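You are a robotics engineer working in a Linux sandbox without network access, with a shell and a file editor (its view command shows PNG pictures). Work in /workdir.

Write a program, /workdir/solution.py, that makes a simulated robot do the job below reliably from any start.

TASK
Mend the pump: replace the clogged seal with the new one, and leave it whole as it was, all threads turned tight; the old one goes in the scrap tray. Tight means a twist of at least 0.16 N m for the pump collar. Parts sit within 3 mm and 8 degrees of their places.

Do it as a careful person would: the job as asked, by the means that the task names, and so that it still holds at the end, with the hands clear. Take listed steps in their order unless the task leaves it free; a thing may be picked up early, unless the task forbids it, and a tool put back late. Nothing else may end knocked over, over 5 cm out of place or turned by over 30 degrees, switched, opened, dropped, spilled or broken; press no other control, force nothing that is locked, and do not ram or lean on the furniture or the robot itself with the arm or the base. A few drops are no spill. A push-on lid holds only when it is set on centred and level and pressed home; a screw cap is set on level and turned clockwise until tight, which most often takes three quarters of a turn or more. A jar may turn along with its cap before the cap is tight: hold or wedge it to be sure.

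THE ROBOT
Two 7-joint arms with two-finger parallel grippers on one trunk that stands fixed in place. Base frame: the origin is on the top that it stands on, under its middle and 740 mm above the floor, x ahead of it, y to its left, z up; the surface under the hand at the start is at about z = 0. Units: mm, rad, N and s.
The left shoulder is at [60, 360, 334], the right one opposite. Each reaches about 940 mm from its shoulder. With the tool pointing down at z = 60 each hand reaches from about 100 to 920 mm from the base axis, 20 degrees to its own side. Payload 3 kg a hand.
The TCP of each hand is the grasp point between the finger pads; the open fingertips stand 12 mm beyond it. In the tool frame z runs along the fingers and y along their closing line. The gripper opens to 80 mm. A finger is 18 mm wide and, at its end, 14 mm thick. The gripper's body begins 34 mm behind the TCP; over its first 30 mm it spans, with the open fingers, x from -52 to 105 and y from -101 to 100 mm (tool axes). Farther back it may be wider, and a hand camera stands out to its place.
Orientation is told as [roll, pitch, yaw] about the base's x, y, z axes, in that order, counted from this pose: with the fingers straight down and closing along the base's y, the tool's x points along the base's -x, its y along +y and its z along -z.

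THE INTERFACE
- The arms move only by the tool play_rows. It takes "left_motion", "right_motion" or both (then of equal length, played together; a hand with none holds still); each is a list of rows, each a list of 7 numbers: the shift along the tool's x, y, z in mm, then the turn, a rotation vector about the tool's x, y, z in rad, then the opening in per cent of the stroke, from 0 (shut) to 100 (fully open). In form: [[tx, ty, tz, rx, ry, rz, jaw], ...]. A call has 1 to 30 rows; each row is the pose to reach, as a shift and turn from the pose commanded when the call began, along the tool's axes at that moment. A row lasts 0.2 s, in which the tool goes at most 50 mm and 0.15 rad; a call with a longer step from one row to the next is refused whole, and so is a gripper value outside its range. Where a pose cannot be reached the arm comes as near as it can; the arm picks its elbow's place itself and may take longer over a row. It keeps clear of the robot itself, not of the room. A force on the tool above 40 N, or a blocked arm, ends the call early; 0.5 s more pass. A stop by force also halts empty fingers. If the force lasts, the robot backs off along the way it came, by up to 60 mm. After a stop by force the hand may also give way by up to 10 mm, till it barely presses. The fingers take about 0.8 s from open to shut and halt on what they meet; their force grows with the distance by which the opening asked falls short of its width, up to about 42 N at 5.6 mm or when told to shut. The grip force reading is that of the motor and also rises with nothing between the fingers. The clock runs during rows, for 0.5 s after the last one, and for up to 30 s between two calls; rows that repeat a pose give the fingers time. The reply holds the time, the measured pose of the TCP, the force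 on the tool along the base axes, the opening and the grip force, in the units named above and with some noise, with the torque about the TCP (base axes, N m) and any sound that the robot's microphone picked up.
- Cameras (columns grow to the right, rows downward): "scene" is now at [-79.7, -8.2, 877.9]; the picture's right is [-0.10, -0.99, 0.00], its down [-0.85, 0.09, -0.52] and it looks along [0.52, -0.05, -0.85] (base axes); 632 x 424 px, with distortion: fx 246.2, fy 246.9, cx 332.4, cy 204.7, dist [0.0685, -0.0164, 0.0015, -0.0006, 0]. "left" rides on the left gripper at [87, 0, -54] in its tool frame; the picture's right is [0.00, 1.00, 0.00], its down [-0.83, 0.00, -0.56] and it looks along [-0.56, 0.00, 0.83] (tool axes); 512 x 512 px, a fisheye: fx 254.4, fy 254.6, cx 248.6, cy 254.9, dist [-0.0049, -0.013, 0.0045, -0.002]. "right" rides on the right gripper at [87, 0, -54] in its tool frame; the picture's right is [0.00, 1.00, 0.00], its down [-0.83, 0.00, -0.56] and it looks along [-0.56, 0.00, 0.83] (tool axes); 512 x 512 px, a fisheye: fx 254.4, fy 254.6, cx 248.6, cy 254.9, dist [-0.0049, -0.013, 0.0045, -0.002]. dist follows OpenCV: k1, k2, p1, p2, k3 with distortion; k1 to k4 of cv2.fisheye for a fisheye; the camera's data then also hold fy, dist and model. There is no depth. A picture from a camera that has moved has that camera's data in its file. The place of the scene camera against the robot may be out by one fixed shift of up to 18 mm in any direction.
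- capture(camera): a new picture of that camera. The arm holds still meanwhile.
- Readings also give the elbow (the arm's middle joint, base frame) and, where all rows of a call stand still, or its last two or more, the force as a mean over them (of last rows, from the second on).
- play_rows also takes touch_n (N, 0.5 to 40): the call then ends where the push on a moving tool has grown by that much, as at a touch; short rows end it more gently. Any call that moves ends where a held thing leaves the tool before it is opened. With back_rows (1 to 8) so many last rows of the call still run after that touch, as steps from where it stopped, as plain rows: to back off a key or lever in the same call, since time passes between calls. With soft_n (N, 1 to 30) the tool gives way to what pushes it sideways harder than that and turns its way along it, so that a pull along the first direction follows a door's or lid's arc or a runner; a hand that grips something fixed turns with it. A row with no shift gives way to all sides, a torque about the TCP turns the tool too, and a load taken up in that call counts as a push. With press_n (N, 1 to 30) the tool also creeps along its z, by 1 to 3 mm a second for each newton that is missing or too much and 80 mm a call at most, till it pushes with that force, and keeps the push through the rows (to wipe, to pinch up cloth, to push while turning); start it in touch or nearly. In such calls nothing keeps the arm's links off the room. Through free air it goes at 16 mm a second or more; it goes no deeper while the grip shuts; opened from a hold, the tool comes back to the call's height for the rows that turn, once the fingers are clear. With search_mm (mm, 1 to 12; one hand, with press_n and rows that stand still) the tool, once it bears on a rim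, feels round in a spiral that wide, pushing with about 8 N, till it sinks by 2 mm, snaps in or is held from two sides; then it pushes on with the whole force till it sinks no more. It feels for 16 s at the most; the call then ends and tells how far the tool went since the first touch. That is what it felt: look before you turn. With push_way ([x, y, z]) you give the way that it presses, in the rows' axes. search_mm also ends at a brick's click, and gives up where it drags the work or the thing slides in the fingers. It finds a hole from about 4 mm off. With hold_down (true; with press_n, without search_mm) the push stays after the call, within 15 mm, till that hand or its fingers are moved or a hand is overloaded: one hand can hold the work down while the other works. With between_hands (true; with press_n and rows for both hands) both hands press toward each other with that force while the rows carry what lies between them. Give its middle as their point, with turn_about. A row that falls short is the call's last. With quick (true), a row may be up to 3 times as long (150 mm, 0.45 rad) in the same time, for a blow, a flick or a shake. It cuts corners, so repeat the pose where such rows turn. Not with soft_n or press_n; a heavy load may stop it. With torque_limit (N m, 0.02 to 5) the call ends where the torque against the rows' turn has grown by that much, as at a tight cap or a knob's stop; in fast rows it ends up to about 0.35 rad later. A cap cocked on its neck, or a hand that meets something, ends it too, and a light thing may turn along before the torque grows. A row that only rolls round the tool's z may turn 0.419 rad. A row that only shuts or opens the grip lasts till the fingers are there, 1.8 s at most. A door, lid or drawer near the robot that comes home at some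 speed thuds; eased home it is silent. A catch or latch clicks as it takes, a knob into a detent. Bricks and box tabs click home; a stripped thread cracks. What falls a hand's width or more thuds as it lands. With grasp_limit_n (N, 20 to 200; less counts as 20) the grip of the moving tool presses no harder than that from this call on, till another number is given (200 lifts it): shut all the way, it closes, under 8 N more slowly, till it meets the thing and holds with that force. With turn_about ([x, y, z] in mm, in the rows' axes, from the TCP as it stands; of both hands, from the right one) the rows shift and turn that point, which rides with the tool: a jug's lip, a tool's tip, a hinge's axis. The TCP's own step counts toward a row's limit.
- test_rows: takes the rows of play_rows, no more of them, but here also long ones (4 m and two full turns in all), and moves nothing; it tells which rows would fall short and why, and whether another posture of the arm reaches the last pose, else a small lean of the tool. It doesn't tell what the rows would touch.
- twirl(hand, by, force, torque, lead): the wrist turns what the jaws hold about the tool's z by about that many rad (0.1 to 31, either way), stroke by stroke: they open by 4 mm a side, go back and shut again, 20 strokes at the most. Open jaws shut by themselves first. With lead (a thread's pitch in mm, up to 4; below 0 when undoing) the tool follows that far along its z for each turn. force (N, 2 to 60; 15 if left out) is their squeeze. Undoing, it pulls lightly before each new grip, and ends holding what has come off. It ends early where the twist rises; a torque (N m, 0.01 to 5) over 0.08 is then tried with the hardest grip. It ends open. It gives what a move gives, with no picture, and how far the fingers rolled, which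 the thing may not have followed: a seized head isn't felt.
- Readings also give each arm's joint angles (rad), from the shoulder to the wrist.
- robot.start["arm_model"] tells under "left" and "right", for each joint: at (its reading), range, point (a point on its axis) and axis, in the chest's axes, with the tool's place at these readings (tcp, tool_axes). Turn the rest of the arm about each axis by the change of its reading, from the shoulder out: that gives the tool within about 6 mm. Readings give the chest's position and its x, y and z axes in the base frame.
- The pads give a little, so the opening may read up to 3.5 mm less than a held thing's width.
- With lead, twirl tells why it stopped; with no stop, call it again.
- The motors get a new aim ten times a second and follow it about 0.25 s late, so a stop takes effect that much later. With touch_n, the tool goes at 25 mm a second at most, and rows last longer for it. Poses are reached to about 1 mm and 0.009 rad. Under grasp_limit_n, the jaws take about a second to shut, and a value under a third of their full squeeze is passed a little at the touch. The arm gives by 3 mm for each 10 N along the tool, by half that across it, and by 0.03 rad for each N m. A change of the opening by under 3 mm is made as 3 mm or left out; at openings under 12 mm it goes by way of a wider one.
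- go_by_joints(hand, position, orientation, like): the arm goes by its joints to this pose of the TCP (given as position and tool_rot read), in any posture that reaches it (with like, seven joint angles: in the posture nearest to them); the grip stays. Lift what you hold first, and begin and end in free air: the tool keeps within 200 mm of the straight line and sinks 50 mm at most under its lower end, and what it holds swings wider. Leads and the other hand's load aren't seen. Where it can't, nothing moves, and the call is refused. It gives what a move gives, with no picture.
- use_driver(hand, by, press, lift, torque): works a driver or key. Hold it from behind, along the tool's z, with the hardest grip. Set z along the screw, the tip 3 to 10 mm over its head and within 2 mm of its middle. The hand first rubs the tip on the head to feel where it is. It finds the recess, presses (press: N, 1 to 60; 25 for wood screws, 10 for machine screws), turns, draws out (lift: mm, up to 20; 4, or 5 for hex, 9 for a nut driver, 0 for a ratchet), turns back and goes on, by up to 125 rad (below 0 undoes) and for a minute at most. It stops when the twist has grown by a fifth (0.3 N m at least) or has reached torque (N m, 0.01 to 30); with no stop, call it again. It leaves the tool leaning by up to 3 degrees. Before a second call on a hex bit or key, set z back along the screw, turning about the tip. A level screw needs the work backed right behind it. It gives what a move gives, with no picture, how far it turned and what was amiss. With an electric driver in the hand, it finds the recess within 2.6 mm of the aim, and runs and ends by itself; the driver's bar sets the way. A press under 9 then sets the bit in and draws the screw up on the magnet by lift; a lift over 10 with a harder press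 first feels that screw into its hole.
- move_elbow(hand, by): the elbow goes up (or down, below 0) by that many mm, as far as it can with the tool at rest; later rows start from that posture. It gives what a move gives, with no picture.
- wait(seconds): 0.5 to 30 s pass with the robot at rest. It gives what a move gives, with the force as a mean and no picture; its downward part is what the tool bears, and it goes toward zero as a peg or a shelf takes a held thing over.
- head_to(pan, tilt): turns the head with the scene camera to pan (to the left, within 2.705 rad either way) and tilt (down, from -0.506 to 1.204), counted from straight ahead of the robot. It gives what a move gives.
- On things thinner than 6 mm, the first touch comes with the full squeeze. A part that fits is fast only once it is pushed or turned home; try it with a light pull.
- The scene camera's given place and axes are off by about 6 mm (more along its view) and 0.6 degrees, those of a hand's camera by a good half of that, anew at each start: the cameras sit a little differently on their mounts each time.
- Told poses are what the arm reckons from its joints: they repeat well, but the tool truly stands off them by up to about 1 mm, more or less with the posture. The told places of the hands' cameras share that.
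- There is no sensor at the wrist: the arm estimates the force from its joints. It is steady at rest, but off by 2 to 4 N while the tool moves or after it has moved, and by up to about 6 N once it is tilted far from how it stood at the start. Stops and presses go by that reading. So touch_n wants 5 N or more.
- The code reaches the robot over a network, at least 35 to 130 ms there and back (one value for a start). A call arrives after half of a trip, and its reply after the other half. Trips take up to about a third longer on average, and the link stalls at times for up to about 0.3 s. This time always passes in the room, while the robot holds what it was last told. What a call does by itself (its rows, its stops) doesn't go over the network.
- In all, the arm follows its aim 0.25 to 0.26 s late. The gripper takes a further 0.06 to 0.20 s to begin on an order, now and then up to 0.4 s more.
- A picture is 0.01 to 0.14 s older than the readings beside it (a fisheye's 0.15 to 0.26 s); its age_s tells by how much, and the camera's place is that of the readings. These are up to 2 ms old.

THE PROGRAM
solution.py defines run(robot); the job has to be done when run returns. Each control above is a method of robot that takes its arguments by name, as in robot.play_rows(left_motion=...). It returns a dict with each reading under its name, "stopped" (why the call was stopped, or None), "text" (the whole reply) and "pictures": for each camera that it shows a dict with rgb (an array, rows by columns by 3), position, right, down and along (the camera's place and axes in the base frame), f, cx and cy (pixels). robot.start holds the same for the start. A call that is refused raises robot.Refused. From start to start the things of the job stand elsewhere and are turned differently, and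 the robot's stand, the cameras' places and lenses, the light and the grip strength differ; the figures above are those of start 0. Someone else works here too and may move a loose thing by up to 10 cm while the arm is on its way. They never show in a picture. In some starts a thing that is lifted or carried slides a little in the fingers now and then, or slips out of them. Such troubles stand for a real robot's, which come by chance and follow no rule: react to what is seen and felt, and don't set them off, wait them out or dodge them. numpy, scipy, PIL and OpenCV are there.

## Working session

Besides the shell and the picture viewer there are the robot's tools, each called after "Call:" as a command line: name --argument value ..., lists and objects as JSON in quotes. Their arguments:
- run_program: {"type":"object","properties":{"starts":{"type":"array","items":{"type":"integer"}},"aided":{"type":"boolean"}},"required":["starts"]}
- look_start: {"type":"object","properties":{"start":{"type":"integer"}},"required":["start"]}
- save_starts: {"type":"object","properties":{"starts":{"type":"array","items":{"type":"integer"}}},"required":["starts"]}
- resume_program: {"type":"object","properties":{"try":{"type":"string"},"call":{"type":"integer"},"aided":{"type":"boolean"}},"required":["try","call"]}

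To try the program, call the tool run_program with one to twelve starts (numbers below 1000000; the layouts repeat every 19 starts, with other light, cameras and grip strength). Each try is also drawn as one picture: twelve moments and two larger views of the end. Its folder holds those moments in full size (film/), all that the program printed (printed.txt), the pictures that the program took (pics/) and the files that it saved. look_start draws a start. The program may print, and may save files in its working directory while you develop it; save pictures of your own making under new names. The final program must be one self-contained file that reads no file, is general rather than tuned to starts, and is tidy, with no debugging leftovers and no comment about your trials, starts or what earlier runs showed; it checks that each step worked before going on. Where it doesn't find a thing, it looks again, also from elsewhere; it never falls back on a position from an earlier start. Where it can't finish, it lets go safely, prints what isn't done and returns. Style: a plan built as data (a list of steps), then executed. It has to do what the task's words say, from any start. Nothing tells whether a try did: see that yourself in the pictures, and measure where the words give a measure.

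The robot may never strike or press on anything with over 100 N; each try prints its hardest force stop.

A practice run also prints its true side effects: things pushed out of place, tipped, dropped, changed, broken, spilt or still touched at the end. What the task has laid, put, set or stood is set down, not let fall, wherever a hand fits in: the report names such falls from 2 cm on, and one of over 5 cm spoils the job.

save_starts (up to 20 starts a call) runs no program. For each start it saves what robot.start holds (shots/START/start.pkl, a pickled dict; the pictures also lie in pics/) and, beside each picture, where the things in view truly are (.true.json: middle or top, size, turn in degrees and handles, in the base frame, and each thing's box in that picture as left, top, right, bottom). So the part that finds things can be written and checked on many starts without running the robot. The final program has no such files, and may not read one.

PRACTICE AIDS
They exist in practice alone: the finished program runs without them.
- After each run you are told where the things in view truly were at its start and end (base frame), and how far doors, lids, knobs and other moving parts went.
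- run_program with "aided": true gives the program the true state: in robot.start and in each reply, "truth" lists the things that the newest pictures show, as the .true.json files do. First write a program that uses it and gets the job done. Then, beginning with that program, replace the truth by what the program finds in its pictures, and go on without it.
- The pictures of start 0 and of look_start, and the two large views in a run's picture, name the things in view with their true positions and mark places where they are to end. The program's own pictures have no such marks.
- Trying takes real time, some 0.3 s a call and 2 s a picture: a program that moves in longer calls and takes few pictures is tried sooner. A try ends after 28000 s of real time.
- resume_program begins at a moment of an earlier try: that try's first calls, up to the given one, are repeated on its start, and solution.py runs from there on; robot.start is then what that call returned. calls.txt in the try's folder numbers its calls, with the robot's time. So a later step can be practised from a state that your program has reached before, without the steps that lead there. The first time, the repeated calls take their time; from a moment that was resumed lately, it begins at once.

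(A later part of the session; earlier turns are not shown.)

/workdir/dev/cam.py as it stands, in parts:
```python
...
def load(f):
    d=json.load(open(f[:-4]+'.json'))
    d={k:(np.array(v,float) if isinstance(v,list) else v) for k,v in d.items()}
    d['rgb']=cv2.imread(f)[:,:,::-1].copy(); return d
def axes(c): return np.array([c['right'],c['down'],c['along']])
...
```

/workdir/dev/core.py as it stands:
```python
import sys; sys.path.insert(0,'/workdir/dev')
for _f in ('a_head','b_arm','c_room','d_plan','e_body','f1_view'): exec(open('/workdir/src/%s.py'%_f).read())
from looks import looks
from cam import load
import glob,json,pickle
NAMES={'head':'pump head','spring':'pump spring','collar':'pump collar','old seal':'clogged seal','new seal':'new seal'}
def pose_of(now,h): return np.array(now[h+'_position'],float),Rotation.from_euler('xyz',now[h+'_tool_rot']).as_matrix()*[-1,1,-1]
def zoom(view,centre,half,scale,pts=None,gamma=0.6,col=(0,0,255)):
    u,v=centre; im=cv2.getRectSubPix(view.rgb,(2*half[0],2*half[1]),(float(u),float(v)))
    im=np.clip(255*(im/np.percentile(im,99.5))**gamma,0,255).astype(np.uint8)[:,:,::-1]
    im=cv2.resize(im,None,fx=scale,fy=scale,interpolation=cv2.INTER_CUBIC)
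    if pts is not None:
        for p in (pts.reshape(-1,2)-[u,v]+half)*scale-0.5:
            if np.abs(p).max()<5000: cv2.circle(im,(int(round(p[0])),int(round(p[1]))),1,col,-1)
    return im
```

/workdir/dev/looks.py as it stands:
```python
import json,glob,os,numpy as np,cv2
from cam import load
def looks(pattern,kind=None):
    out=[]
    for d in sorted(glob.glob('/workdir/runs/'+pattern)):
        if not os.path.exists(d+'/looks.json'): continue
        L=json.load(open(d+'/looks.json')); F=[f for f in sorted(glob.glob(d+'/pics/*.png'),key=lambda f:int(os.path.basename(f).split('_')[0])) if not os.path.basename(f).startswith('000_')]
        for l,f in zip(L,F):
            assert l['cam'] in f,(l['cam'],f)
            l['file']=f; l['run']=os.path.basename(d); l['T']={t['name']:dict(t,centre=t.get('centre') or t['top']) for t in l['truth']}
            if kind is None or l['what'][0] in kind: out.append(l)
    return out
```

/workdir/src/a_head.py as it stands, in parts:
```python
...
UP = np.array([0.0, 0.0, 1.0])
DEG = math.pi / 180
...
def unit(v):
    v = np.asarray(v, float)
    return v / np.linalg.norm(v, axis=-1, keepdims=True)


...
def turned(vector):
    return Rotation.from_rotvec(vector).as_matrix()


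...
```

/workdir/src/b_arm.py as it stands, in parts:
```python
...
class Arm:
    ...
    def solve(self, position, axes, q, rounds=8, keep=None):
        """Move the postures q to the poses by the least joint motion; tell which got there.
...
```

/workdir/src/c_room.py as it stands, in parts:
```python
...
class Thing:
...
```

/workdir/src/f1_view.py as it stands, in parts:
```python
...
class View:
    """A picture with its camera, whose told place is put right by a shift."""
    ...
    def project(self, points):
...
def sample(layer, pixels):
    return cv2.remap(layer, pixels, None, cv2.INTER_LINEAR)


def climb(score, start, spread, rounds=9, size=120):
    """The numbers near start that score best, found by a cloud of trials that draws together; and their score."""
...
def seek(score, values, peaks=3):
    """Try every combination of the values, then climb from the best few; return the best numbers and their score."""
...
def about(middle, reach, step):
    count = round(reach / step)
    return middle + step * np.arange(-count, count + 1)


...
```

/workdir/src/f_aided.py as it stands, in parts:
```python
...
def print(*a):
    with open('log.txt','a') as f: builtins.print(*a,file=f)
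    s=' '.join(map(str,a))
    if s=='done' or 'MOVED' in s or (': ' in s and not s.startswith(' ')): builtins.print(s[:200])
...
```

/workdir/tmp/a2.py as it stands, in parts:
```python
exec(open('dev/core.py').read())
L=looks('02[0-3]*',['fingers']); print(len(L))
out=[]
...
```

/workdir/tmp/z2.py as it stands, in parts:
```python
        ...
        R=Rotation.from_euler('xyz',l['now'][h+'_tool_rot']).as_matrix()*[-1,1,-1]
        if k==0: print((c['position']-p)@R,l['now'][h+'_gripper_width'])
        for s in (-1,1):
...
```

```bash
cd /workdir; export OMP_NUM_THREADS=1; cat > tmp/a4.py <<'E'
exec(open('dev/core.py').read())
# noise against brightness, and the look of the edge field
def field(rgb,sig=0.9,k=3.0,loc=3.0,al=0.5):
    L=np.log(cv2.GaussianBlur(rgb,(0,0),sig)+25)
    g=cv2.Sobel(L,cv2.CV_32F,1,0,ksize=1)+1j*cv2.Sobel(L,cv2.CV_32F,0,1,ksize=1)
    m=(np.abs(g)**2).sum(-1); A=(g*g).sum(-1)
    noise=np.median(m[100:400,100:400])
    return A/(al*m+cv2.GaussianBlur(m,(0,0),loc)+k*noise),m,noise
ims=[]
for run,idx in (('023_start103',(305,189,284,205)),('023_start111',None),('023_start113',None)):
    L=looks(run,['part','pump'])
    L=[l for l in L if idx and int(l['file'].split('/')[-1][:3]) in idx] or [l for l in L if l['what'][0]=='part'][-4:]
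    row=[]
    for l in L:
        c=load(l['file']); rgb=c['rgb'].astype(np.float32); F,m,n=field(rgb)
        g=cv2.GaussianBlur(rgb,(0,0),2).mean(-1); r=(rgb-cv2.GaussianBlur(rgb,(0,0),2))
        print(l['file'][-30:],n**.5,[ (b,round(float(1.48*np.median(np.abs(r[100:400,100:400][(g[100:400,100:400]>b)&(g[100:400,100:400]<b*1.4)]))),2)) for b in (15,30,60,120) if ((g[100:400,100:400]>b)&(g[100:400,100:400]<b*1.4)).any()])
        hsv=np.dstack([(np.angle(F)/np.pi*90+90),np.full(F.shape,200),np.clip(np.abs(F)*220,0,255)]).astype(np.uint8)
        row.append(cv2.cvtColor(hsv,cv2.COLOR_HSV2BGR))
    ims.append(np.hstack(row))
cv2.imwrite('tmp/m1.png',np.vstack(ims))
E
python3 tmp/a4.py
```

```text
023_start103/pics/189_left.png 0.048221737 [(15, 3.14), (30, 2.65), (60, 2.63), (120, 2.9)]
023_start103/pics/205_left.png 0.046027392 [(15, 3.03), (30, 3.56), (60, 3.72), (120, 2.83)]
23_start103/pics/284_right.png 0.033466987 [(15, 1.62), (30, 1.43), (60, 1.67), (120, 1.54)]
23_start103/pics/305_right.png 0.030125009 [(15, 1.68), (30, 1.36), (60, 1.46), (120, 1.45)]
23_start111/pics/185_right.png 0.028097212 [(15, 4.59), (30, 1.26), (60, 2.06), (120, 0.79)]
23_start111/pics/212_right.png 0.02558312 [(15, 1.15), (30, 0.91), (60, 0.95), (120, 0.82)]
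23_start111/pics/273_right.png 0.02406463 [(15, 0.86), (30, 1.62), (60, 1.03), (120, 0.86)]
23_start111/pics/296_right.png 0.026313353 [(15, 4.61), (30, 1.19), (60, 0.89), (120, 1.03)]
23_start113/pics/187_right.png 0.03132857 [(15, 3.51), (30, 1.92), (60, 1.64), (120, 1.73)]
23_start113/pics/211_right.png 0.030903544 [(15, 1.62), (30, 2.2), (60, 1.81), (120, 1.49)]
23_start113/pics/269_right.png 0.029220775 [(15, 2.53), (30, 1.68), (60, 1.57), (120, 1.43)]
23_start113/pics/289_right.png 0.035907213 [(15, 3.04), (30, 1.91), (60, 1.79), (120, 1.56)]
```

View /workdir/tmp/m1.png

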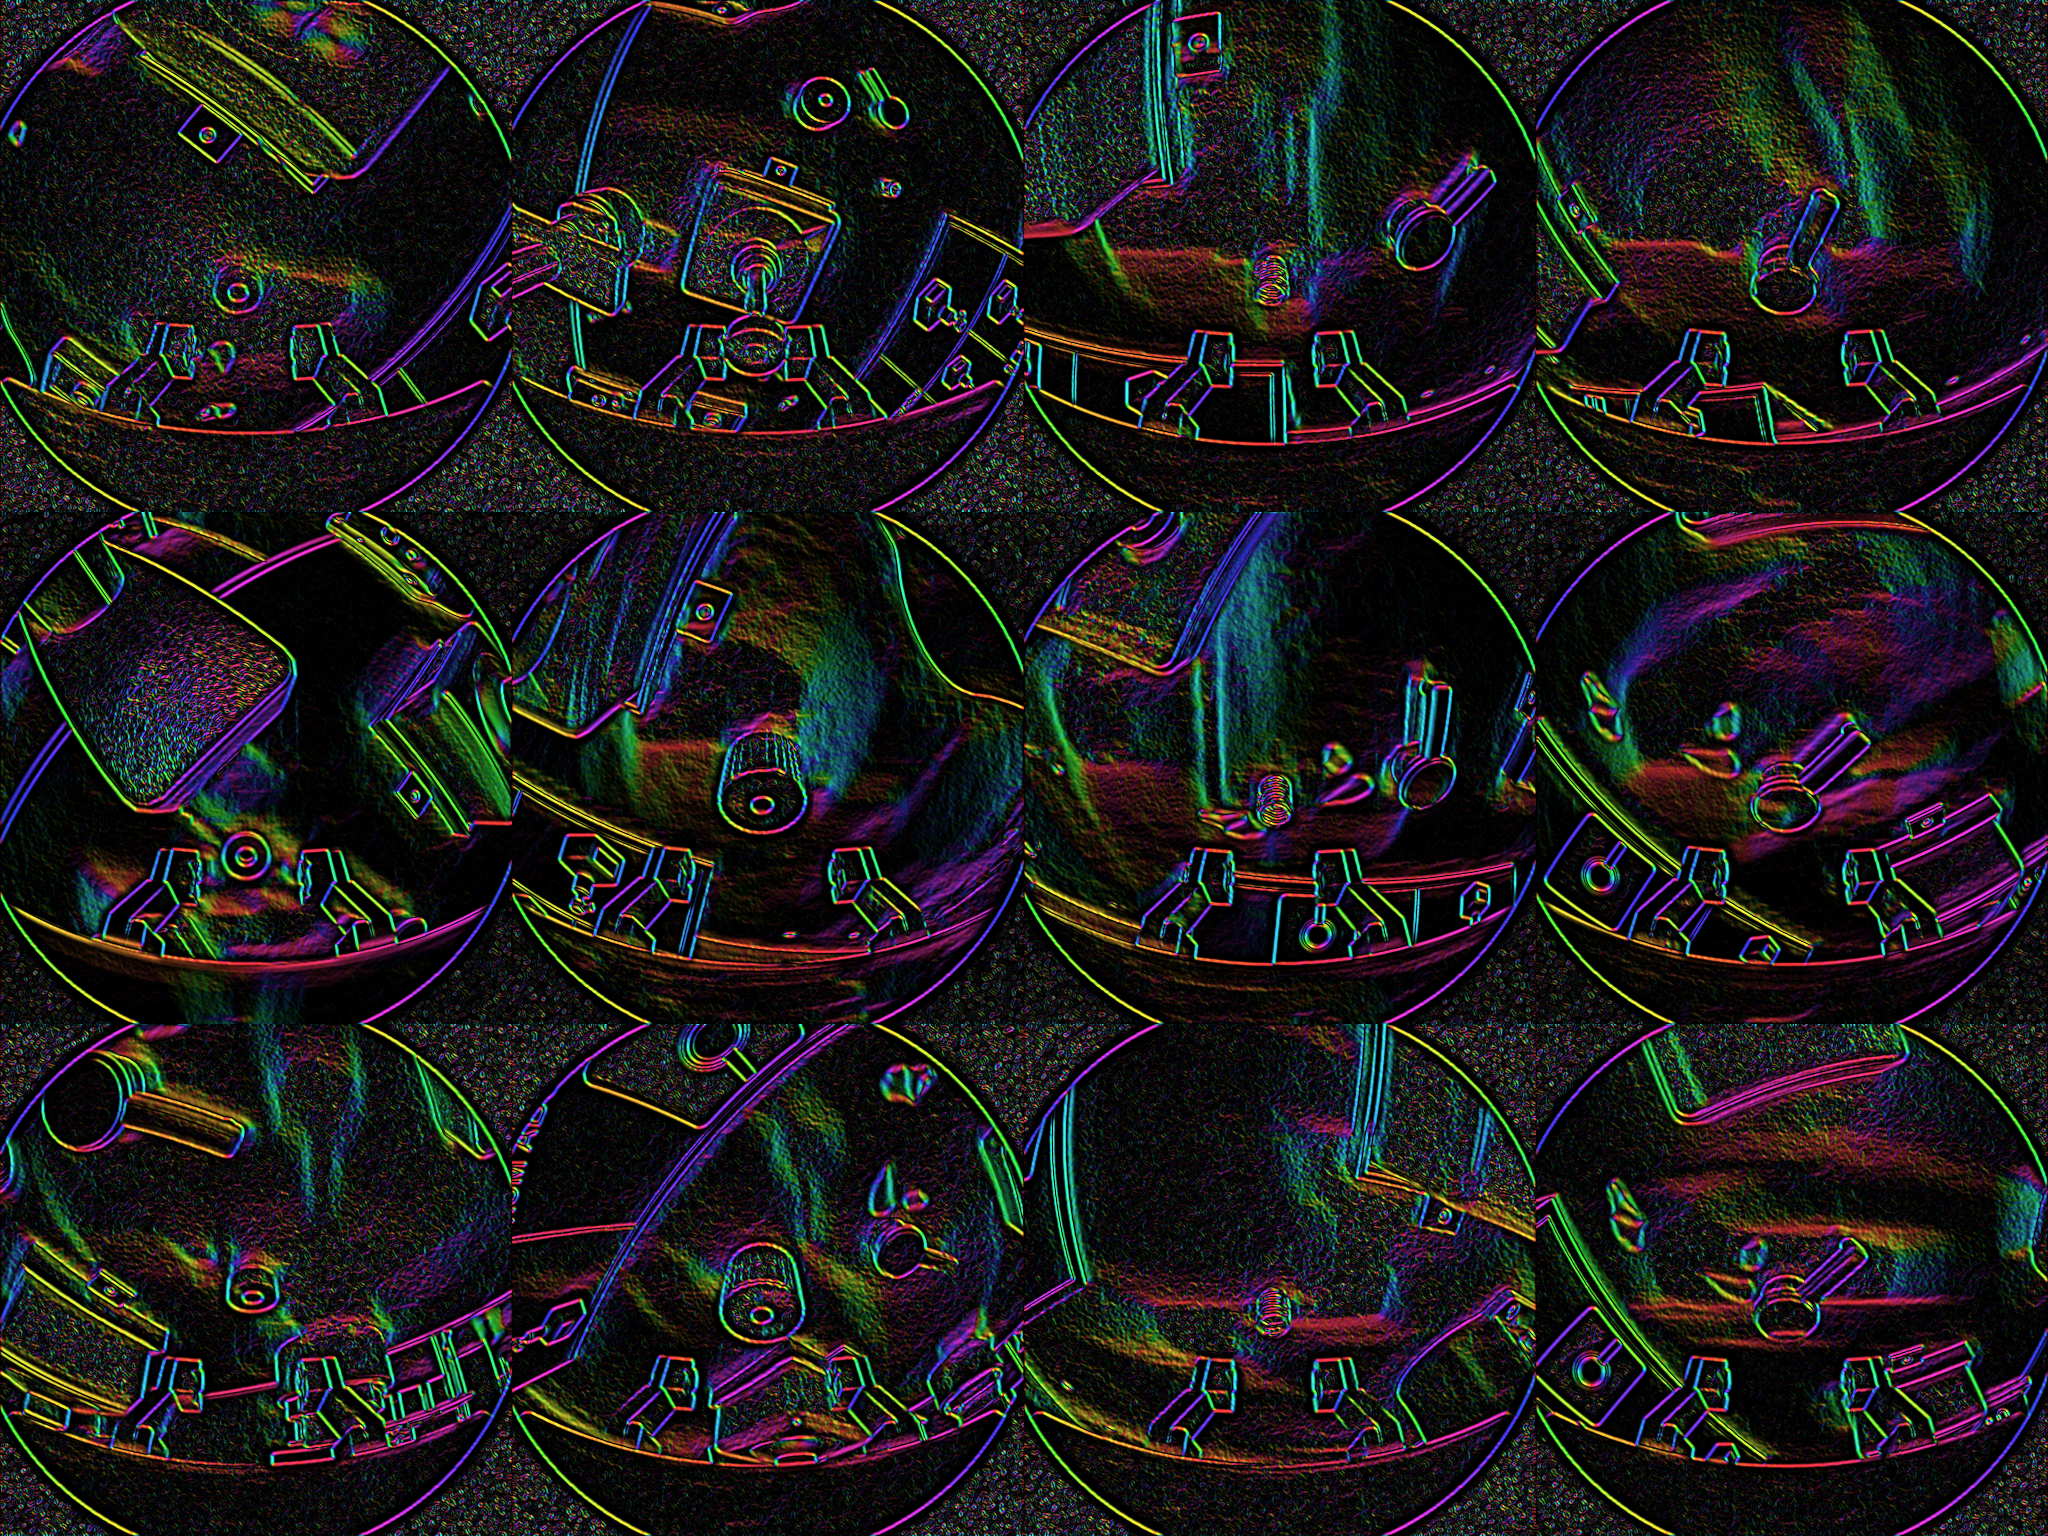

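```bash
cd /workdir; export OMP_NUM_THREADS=1; cat > dev/ev.py <<'E'
exec(open('/workdir/dev/core.py').read())
np.set_printoptions(suppress=True,linewidth=200,precision=2)
def edges(rgb,sig=0.9,k=4.0,loc=3.0,al=0.4):
    L=cv2.GaussianBlur(rgb,(0,0),sig)
    g=cv2.Sobel(L,cv2.CV_32F,1,0,ksize=1)+1j*cv2.Sobel(L,cv2.CV_32F,0,1,ksize=1)
    m=(np.abs(g)**2).sum(-1); A=(g*g).sum(-1)
    noise=np.percentile(m[100:400,100:400],30)
    F=A/(al*m+cv2.GaussianBlur(m,(0,0),loc)+k*noise+1)
    return np.dstack([F.real,F.imag]).astype(np.float32)
def match(view,F,pts,tan):
    px=view.project(pts); w=view.project(pts+tan)-px; f=sample(F,px); x,y=w[...,0],w[...,1]
    return (f[...,0]*(y*y-x*x)-2*f[...,1]*x*y)/(x*x+y*y+1e-9)
def seg(a,b,n):
    a,b=np.array(a,float),np.array(b,float); s=(np.arange(n)+0.5)[:,None]/n
    return np.hstack([a+s*(b-a),np.tile(unit(b-a),(n,1))])
MOUNT=np.array([86.7,0,-54])
def toolview(l):
    "view in tool coordinates"
    c=load(l['file']); h=l['cam']; p,R=pose_of(l['now'],h); v=View(c)
    v.axes=np.array([[0,1,0],[-0.827,0,-0.5622],[-0.5622,0,0.827]]); v.position=MOUNT.copy(); return v
def pads(P,w):
    hx,z0,z1,y0,y1,y2=P
    E=np.vstack([seg((hx,y0+1,z1),(hx,y2-1,z1),10),seg((hx,y1,z1-1),(hx,y1,z0+1),12),seg((hx-1,y1,z0),(-hx+1,y1,z0),10),seg((-hx,y1-1,z0),(-hx,y0+1,z0),8),
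      seg((-hx,y0,z0+0.5),(-hx,y0,z0+5),4),seg((hx,y2,z1-1),(hx,y2,z0+2),8),seg((hx,y1-1,z0),(hx,y0+1,z0),5)])+[0,w/2,0,0,0,0]
    return np.vstack([E,E*[1,-1,1,1,-1,1]])
E
cat > tmp/a5.py <<'E'
exec(open('dev/ev.py').read())
L=looks('02[0-3]*',['fingers']); V=[toolview(l) for l in L]; F=[edges(v.rgb) for v in V]; W=[l['now'][l['cam']+'_gripper_width'] for l in L]
P=np.array([8.5,-8.5,8.5,1.5,10,14]); T=np.zeros((len(L),3))
for it in range(4):
    for i,v in enumerate(V):
        E=pads(P,W[i]); f=lambda t: match(v,F[i],E[:,:3]-t[:,None],E[:,3:]).mean(1)
        if it==0: T[i],s=seek(f,[about(0,8,1)]*3)
        else: T[i],s=climb(f,T[i],[.7]*3)
    T-=T.mean(0)
    g=lambda Ps: np.array([np.mean([match(v,F[i],pads(p,W[i])[None,:,:3]-T[i],pads(p,W[i])[:,3:]).mean() for i,v in list(enumerate(V))[::2]]) for p in Ps])
    P,s=climb(g,P,[0.7]*6,rounds=6,size=64); print(P,s,T.std(0))
print(np.cov(T.T)); np.save('tmp/T.npy',T)
out=[]
for i in (2,9,20):
    v=V[i]; out.append(zoom(v,(256,360),(160,50),6,v.project(pads(P,W[i])[:,:3]-T[i])))
cv2.imwrite('tmp/m1.png',np.vstack(out[:3]))
E
time python3 tmp/a5.py
```

```text
[ 9.55 -5.77  8.45  0.38  9.46 13.92] 0.700518 [3.04 1.65 3.98]
[ 9.03 -6.01  8.88  0.51  9.38 14.36] 0.85040075 [3.07 1.68 3.98]
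[ 9.16 -6.    8.81  0.49  9.36 14.3 ] 0.85535395 [3.08 1.69 3.97]
[ 9.06 -5.98  8.91  0.65  9.37 14.49] 0.8570692 [3.08 1.69 3.97]
[[ 9.7   1.29 -8.54]
 [ 1.29  2.91 -1.  ]
 [-8.54 -1.   16.09]]
real	0m19.021s
user	0m18.023s
sys	0m0.327s
```

View /workdir/tmp/m1.png

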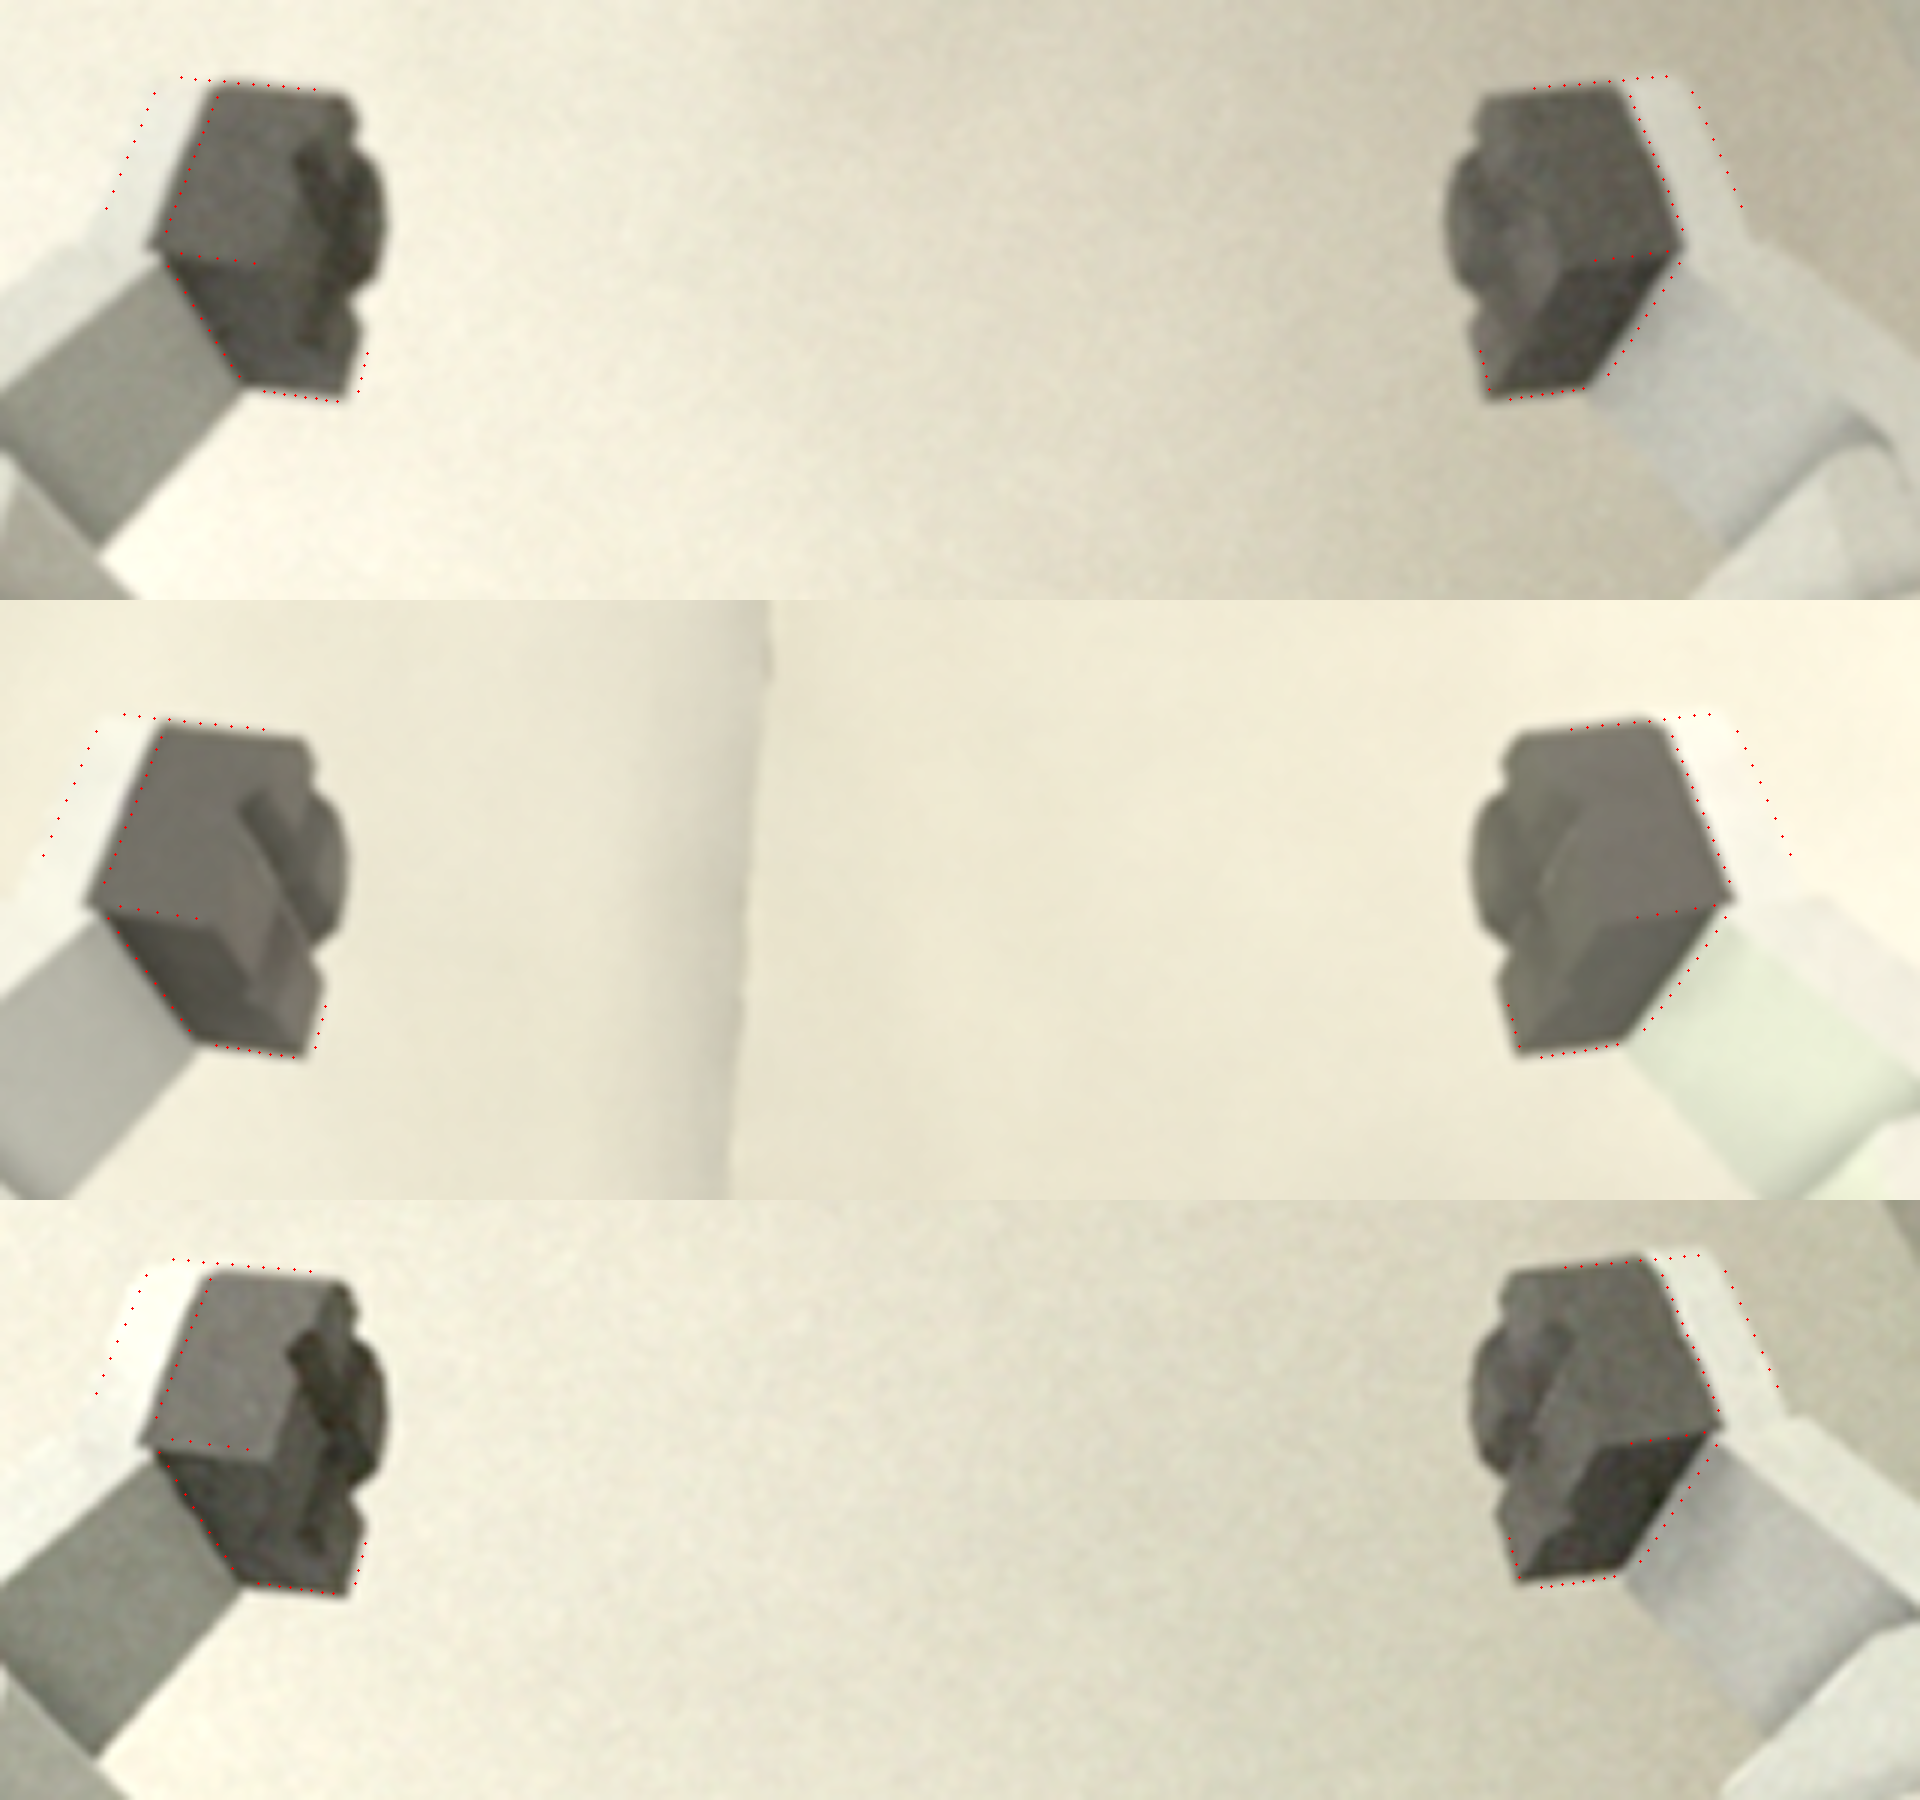

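```bash
cd /workdir; export OMP_NUM_THREADS=1; cat >> dev/ev.py <<'E'
def normal_eq(view,F,place,x,step,reach):
    pts,tan=place(x+np.vstack([0*x,np.diag(step)]))
    px=view.project(pts); w=unit(view.project(pts[0]+tan[0])-px[0]); n=w[:,::-1]*[1,-1]
    off=np.linspace(-2,2,17)*reach
    f=sample(F,(px[0][:,None]+off[:,None]*n[:,None]).astype(np.float32))
    r=np.maximum(f[...,0]*(n[:,:1]**2-n[:,1:]**2)+2*f[...,1]*n[:,:1]*n[:,1:],0)**3*np.exp(-0.5*(off/reach)**2)
    d=r@off/(r.sum(1)+1e-9); wt=np.minimum(r.max(1),1)
    J=((px[1:]-px[0])*n).sum(-1)
    return (J*wt)@J.T,(J*wt)@d,wt,d
def settle(view,F,place,start,spread,reaches=(2,2,1.5,1.5,1.2,1.2,1.2,1.2),prior=None):
    x=np.array(start,float); spread=np.array(spread,float); prior=x.copy() if prior is None else prior
    for reach in reaches:
        H,b,wt,d=normal_eq(view,F,place,x,0.1*spread,reach)
        x=x+spread*np.linalg.solve(100*H+np.eye(len(x)),10*b-(x-prior)/spread)
    return x,wt.mean(),np.sqrt((wt*d*d).sum()/wt.sum())
def polyline(V,step=1.2):
    return np.vstack([seg(a+0.6*unit(b-a),b-0.6*unit(b-a),n) for a,b,n in zip(V[:-1],V[1:],(8,11,12,8,4))])
def pads2(P,w):
    V=np.column_stack([[9,9,9,-9,-9,-9],P[:6],P[6:]])
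    E=polyline(V)+[0,w/2,0,0,0,0]
    return np.vstack([E,E*[1,-1,1,1,-1,1]])
def moved(E,t):
    "tool points as a nominal camera sees them, for camera errors t (shift, turn)"
    R=turned(t[:,3:]); return (E[:,:3]-MOUNT-t[:,None,:3])@R+MOUNT,E[:,3:]@R
E
cat > tmp/a5.py <<'E'
exec(open('dev/ev.py').read())
L=looks('02[0-3]*',['fingers']); V=[toolview(l) for l in L]; F=[edges(v.rgb) for v in V]; W=[l['now'][l['cam']+'_gripper_width'] for l in L]
P=np.array([0.3,9.4,9.8,9.4,0.6,0.6, 8.9,8.9,-6,-6,-6,-1.5]); T=np.c_[np.load('tmp/T.npy'),np.zeros((len(L),3))]
S=[3,2,4,.006,.006,.006]
for it in range(6):
    sc=[]
    for i,v in enumerate(V):
        E=pads2(P,W[i]); T[i],a,b=settle(v,F[i],lambda t:moved(E,t),T[i],S,prior=np.zeros(6)); sc.append((a,b))
    T-=T.mean(0)
    for k in range(3):
        H,b=np.eye(12)*1e-1,0
        for i,v in enumerate(V):
            def pl(Ps):
                o=[moved(pads2(p,W[i]),T[i:i+1]) for p in Ps]; return np.vstack([a for a,b in o]),np.vstack([b for a,b in o])
            h,g,_,_=normal_eq(v,F[i],pl,P,np.full(12,0.1),1.2); H=H+h; b=b+g
        P=P+0.1*np.linalg.solve(H+np.eye(12),b)
    print(P,np.mean(sc,0),np.min(sc,0),T.std(0)*[1,1,1,57,57,57])
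np.save('tmp/T6.npy',T); np.save('tmp/P.npy',P)
print((T*[1,1,1,57,57,57])[:12]); print((T[:,:3]@V[0].axes.T).std(0))
out=[]
for i in (2,9,20):
    v=V[i]; out.append(zoom(v,(256,360),(160,50),6,v.project(moved(pads2(P,W[i]),T[i:i+1])[0])))
cv2.imwrite('tmp/m1.png',np.vstack(out[:3]))
E
time python3 tmp/a5.py
```

```text
[ 0.3   9.71  9.88  8.88  0.58  0.53  8.78  8.99 -5.48 -6.07 -6.03 -1.5 ] [0.98 0.32] [0.95 0.2 ] [3.1  1.49 3.96 0.17 0.05 0.16]
[ 0.3   9.71  9.89  8.8   0.58  0.52  8.76  9.   -5.47 -6.1  -6.02 -1.5 ] [0.98 0.13] [0.95 0.1 ] [3.09 1.49 3.97 0.17 0.05 0.16]
[ 0.3   9.71  9.89  8.79  0.58  0.52  8.76  9.   -5.47 -6.1  -6.01 -1.5 ] [0.98 0.13] [0.95 0.1 ] [3.09 1.5  3.97 0.17 0.05 0.16]
[ 0.3   9.71  9.89  8.78  0.58  0.52  8.76  9.   -5.47 -6.1  -6.01 -1.5 ] [0.98 0.13] [0.95 0.1 ] [3.09 1.5  3.97 0.17 0.05 0.16]
[ 0.3   9.71  9.89  8.78  0.58  0.52  8.76  9.   -5.47 -6.1  -6.01 -1.5 ] [0.98 0.13] [0.95 0.1 ] [3.09 1.5  3.97 0.17 0.05 0.16]
[ 0.3   9.71  9.89  8.78  0.58  0.52  8.76  9.   -5.47 -6.1  -6.01 -1.5 ] [0.98 0.13] [0.95 0.1 ] [3.09 1.5  3.97 0.17 0.05 0.16]
[[-0.58  0.29  8.56  0.09  0.1  -0.03]
 [ 5.05  0.79 -2.68  0.15  0.04 -0.13]
 [ 0.75 -0.57 -1.03  0.08  0.03 -0.04]
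 [-1.53 -0.52  1.71 -0.12 -0.03  0.14]
 [ 4.43  0.73 -7.09  0.02 -0.02 -0.12]
 [ 2.07  1.06 -0.95  0.08 -0.   -0.15]
 [-3.82 -0.6  -1.22  0.09 -0.02 -0.04]
 [-4.11 -2.18  6.49 -0.35  0.02  0.36]
 [ 3.05  2.53 -1.72 -0.09  0.05 -0.16]
 [-3.12  0.02  5.86 -0.11  0.05  0.14]
 [-2.85  1.7   8.19  0.12  0.05 -0.15]
 [ 1.82 -1.11 -3.01  0.08  0.03  0.04]]
[1.5  1.87 4.67]
real	0m4.648s
user	0m4.282s
sys	0m0.210s
```

View /workdir/tmp/m1.png

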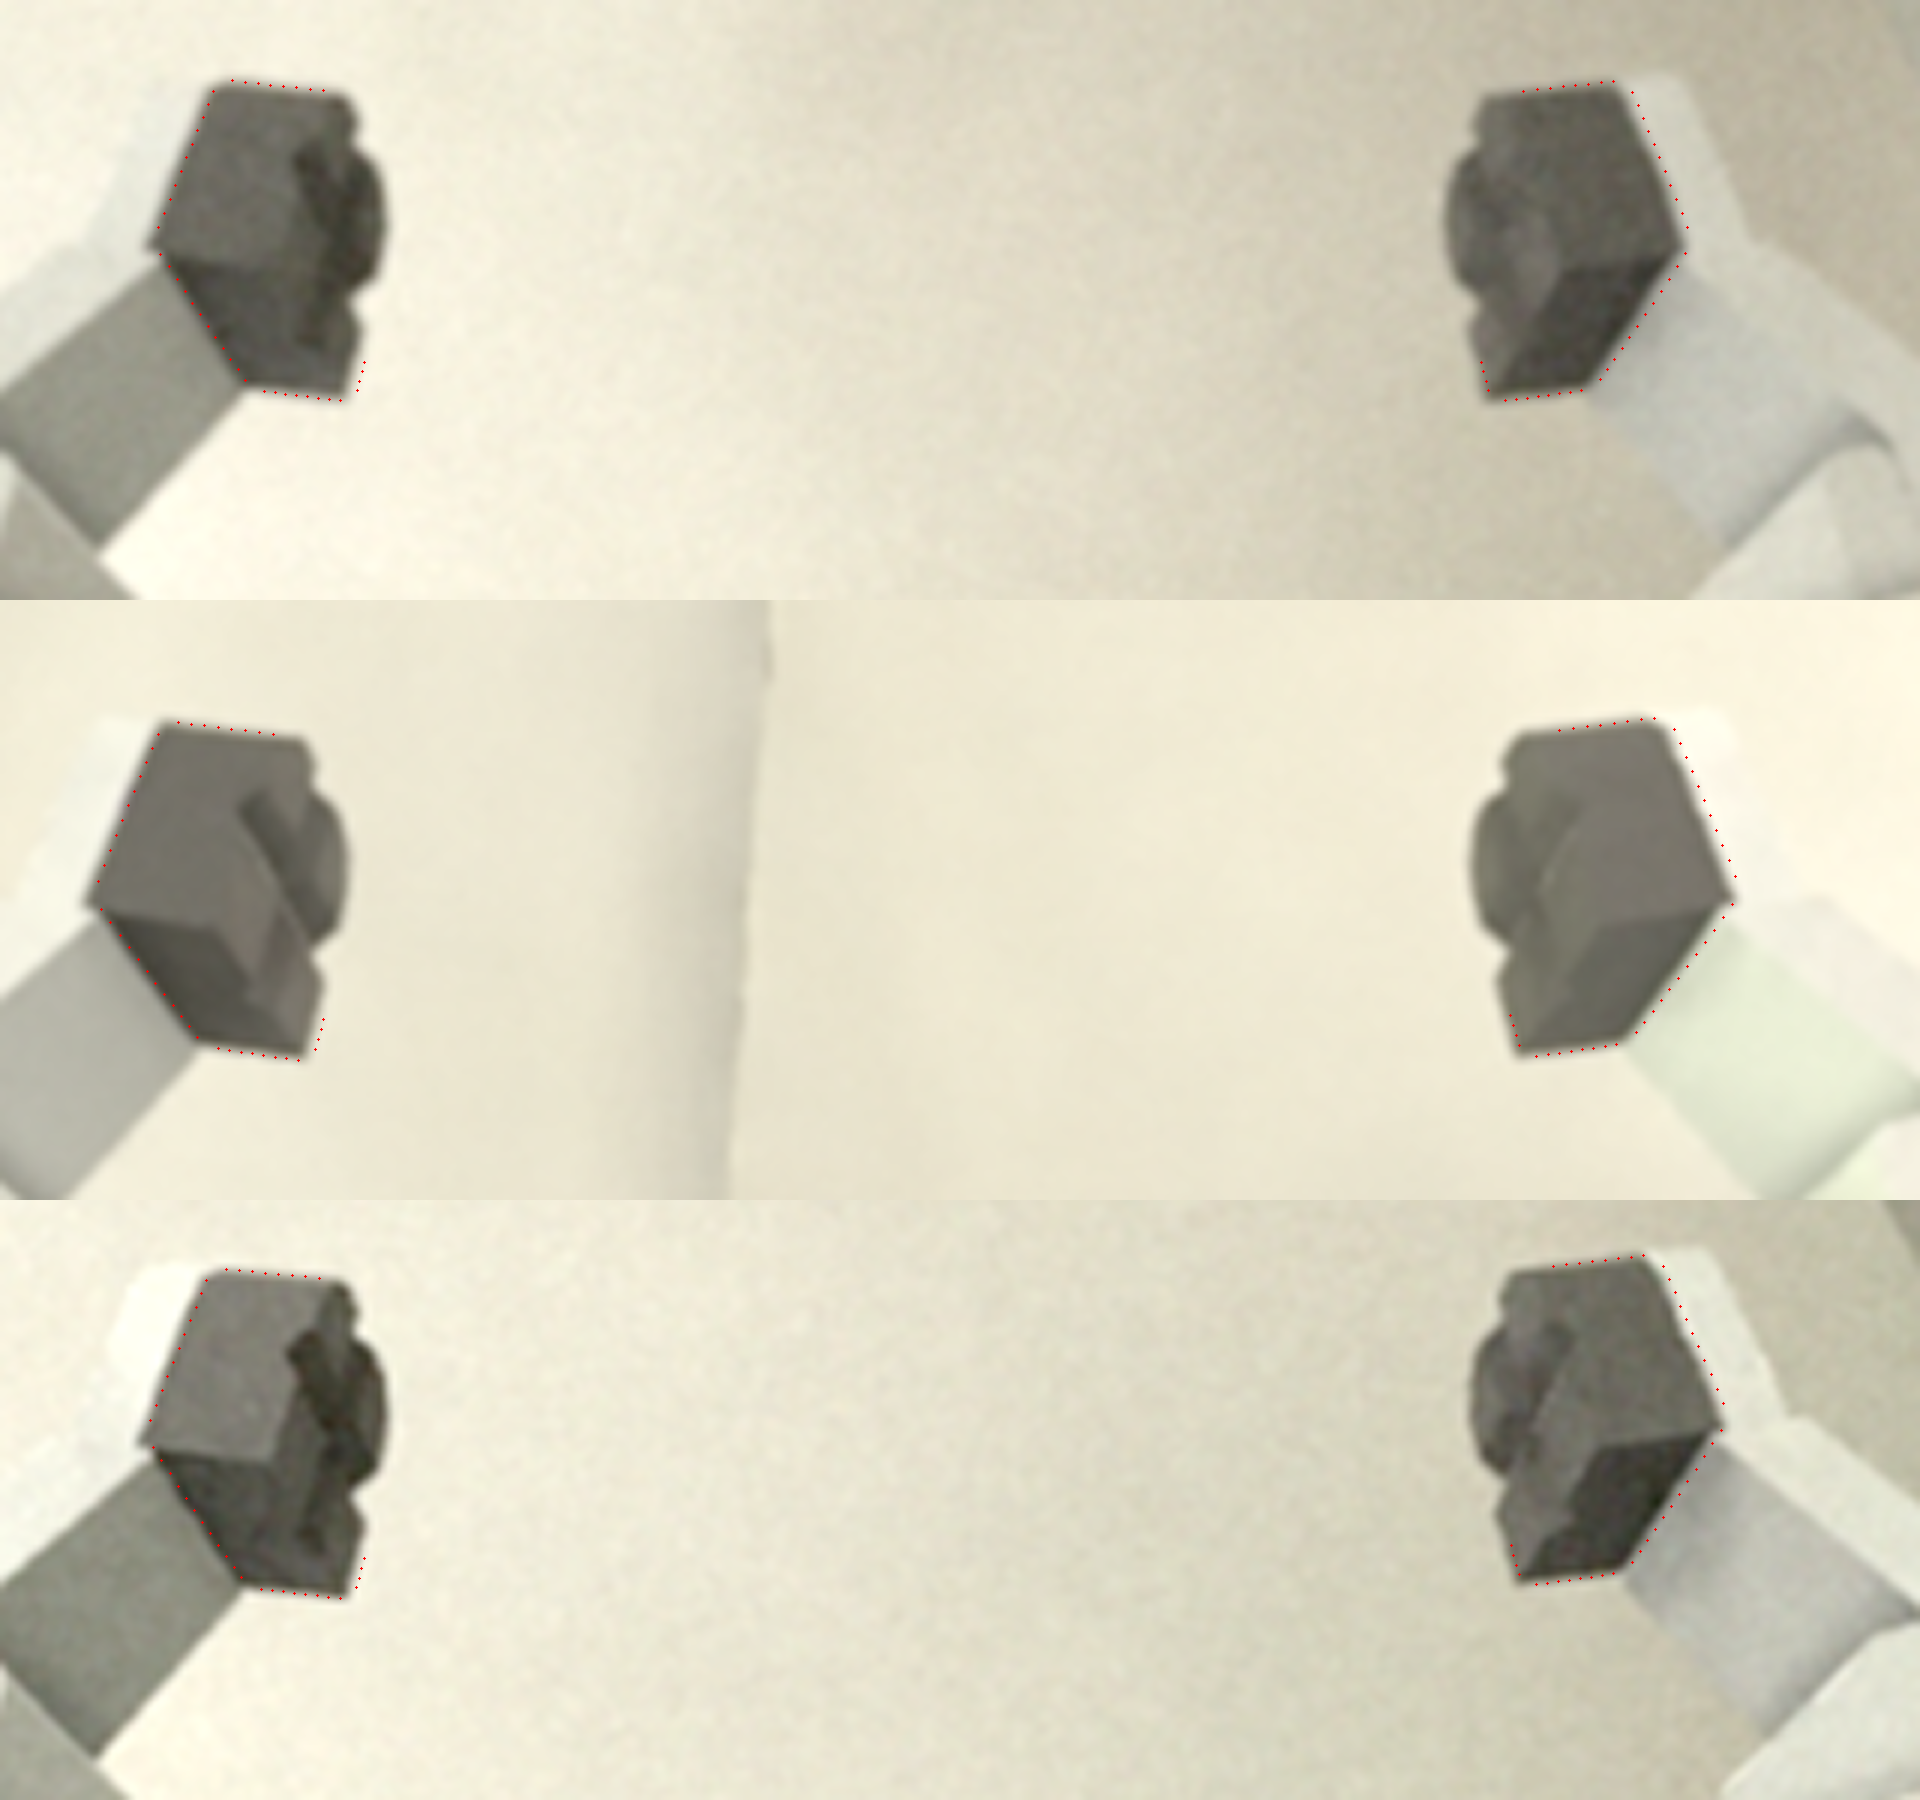

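```bash
cd /workdir; export OMP_NUM_THREADS=1; sed -i 's/-\[u,v\]+half)\*scale-0.5/-[u,v]+half)*scale-0.5-0*scale/' dev/core.py; cat >> dev/ev.py <<'E'
import os
_cal={}
def calib(l):
    if not _cal:
        T=np.load('/workdir/tmp/T6.npy')
        for f,t in zip(looks('02[0-3]*',['fingers']),T): _cal[f['run'],f['cam']]=t
    return _cal.get((l['run'],l['cam']))
def baseview(l,extra=0):
    c=load(l['file']); h=l['cam']; p,R=pose_of(l['now'],h); v=View(c); t=calib(l)
    v.position=p+R@(MOUNT+t[:3]+extra); v.axes=v.axes@(R@turned(t[3:])@R.T).T; v.tool=(p,R); return v
def truth_thing(l,name):
    t=l['T'][NAMES[name]]; p=np.array([*t['centre'][:2],t['foot_top_z'][0]]); yaw=(t['yaw']-90)*DEG
    if name=='head': p[:2]-=17.5*np.array([math.cos(yaw),math.sin(yaw)])
    return Thing(p,yaw)
def truth_axis(l):
    T=l['T']; t=T.get('green paint jug') or T.get('pump barrel') or T.get('pump plunger'); return np.array([*t['centre'][:2],0.]),(t['yaw']+90)*DEG
E
cat > tmp/a6.py <<'E'
exec(open('dev/ev.py').read())
L=[l for l in looks('02[23]*',['pump']) if calib(l) is not None and l['run'][-3:] in ('111','rt5','rt7')]
out=[]
for key in ([],['new seal'],['old seal'],['old seal','collar'],['old seal','collar','spring'],['old seal','collar','spring','head']):
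    for l in [l for l in L if l['what'][2]==key][:2]:
        v=baseview(l); c,yaw=truth_axis(l); out.append(zoom(v,v.project(c+115*UP),(55,65),4,gamma=0.5))
cv2.imwrite('tmp/m1.png',np.vstack([np.hstack(out[i:i+4]) for i in (0,4,8)]))
for l in L[:9]: print([(t['name'],t.get('centre'),t['size'],t.get('foot_top_z')) for t in l['truth'] if 'pump' in t['name'] and 'leaf' not in t['name']])
E
time python3 tmp/a6.py
```

```text
[('pump plunger', [170.0, 150.0, 105.0], [18.0, 18.0, 94.0], [58.0, 152.0]), ('pump spring', [170.0, 150.0, 131.0], [18.0, 18.0, 22.0], [120.0, 142.0]), ('pump collar', [170.0, 150.0, 100.0], [43.0, 43.0, 40.0], [80.0, 120.0]), ('pump head', [152.0, 150.0, 154.0], [34.0, 69.0, 22.0], [143.0, 165.0])]
[('pump plunger', [170.0, 150.0, 105.0], [18.0, 18.0, 94.0], [58.0, 152.0]), ('pump spring', [170.0, 150.0, 131.0], [18.0, 18.0, 22.0], [120.0, 142.0]), ('pump collar', [170.0, 150.0, 100.0], [43.0, 43.0, 40.0], [80.0, 120.0]), ('pump head', [152.0, 150.0, 154.0], [34.0, 69.0, 22.0], [143.0, 165.0])]
[('pump plunger', [170.0, 150.0, 105.0], [18.0, 18.0, 94.0], [58.0, 152.0]), ('pump spring', [170.0, 150.0, 131.0], [18.0, 18.0, 22.0], [120.0, 142.0]), ('pump collar', [170.0, 150.0, 100.0], [43.0, 43.0, 40.0], [80.0, 120.0]), ('pump head', [257.0, 311.0, 11.0], [34.0, 69.0, 22.0], [0.0, 22.0])]
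[('pump plunger', [170.0, 150.0, 105.0], [18.0, 18.0, 94.0], [58.0, 152.0]), ('pump spring', [240.0, -1.0, 11.0], [18.0, 18.0, 22.0], [0.0, 22.0]), ('pump collar', [170.0, 150.0, 100.0], [43.0, 43.0, 40.0], [80.0, 120.0]), ('pump head', [257.0, 311.0, 11.0], [34.0, 69.0, 22.0], [0.0, 22.0])]
[('pump barrel', [170.0, 150.0, 64.0], [34.0, 34.0, 87.0], [20.0, 107.0]), ('pump plunger', [170.0, 150.0, 105.0], [18.0, 18.0, 94.0], [58.0, 152.0]), ('pump spring', [240.0, -1.0, 11.0], [18.0, 18.0, 22.0], [0.0, 22.0]), ('pump collar', [361.0, -184.0, 20.0], [43.0, 43.0, 40.0], [0.0, 40.0]), ('pump head', [257.0, 311.0, 11.0], [34.0, 69.0, 22.0], [0.0, 22.0])]
[('pump barrel', [170.0, 150.0, 64.0], [34.0, 34.0, 87.0], [20.0, 107.0]), ('pump plunger', [170.0, 149.0, 105.0], [18.0, 18.0, 94.0], [58.0, 152.0]), ('pump spring', [240.0, -1.0, 11.0], [18.0, 18.0, 22.0], [0.0, 22.0]), ('pump collar', [361.0, -184.0, 20.0], [43.0, 43.0, 40.0], [0.0, 40.0]), ('pump head', [257.0, 311.0, 11.0], [34.0, 69.0, 22.0], [0.0, 22.0])]
[('pump barrel', [170.0, 150.0, 64.0], [34.0, 34.0, 87.0], [20.0, 107.0]), ('pump plunger', [170.0, 150.0, 105.0], [18.0, 18.0, 94.0], [58.0, 152.0]), ('pump spring', [240.0, -1.0, 11.0], [18.0, 18.0, 22.0], [0.0, 22.0]), ('pump collar', [170.0, 150.0, 184.0], [43.0, 43.0, 40.0], [163.0, 204.0]), ('pump head', [257.0, 311.0, 11.0], [34.0, 69.0, 22.0], [0.0, 22.0])]
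[('pump plunger', [170.0, 150.0, 105.0], [18.0, 18.0, 94.0], [58.0, 152.0]), ('pump spring', [240.0, -1.0, 11.0], [18.0, 18.0, 22.0], [0.0, 22.0]), ('pump collar', [170.0, 150.0, 109.0], [43.0, 43.0, 40.0], [89.0, 129.0]), ('pump head', [257.0, 311.0, 11.0], [34.0, 69.0, 22.0], [0.0, 22.0])]
[('pump plunger', [170.0, 150.0, 105.0], [18.0, 18.0, 94.0], [58.0, 152.0]), ('pump spring', [170.0, 149.0, 176.0], [18.0, 18.0, 22.0], [165.0, 187.0]), ('pump collar', [170.0, 150.0, 100.0], [43.0, 43.0, 40.0], [80.0, 120.0]), ('pump head', [257.0, 311.0, 11.0], [34.0, 69.0, 22.0], [0.0, 22.0])]
real	0m0.810s
user	0m0.664s
sys	0m0.071s
```

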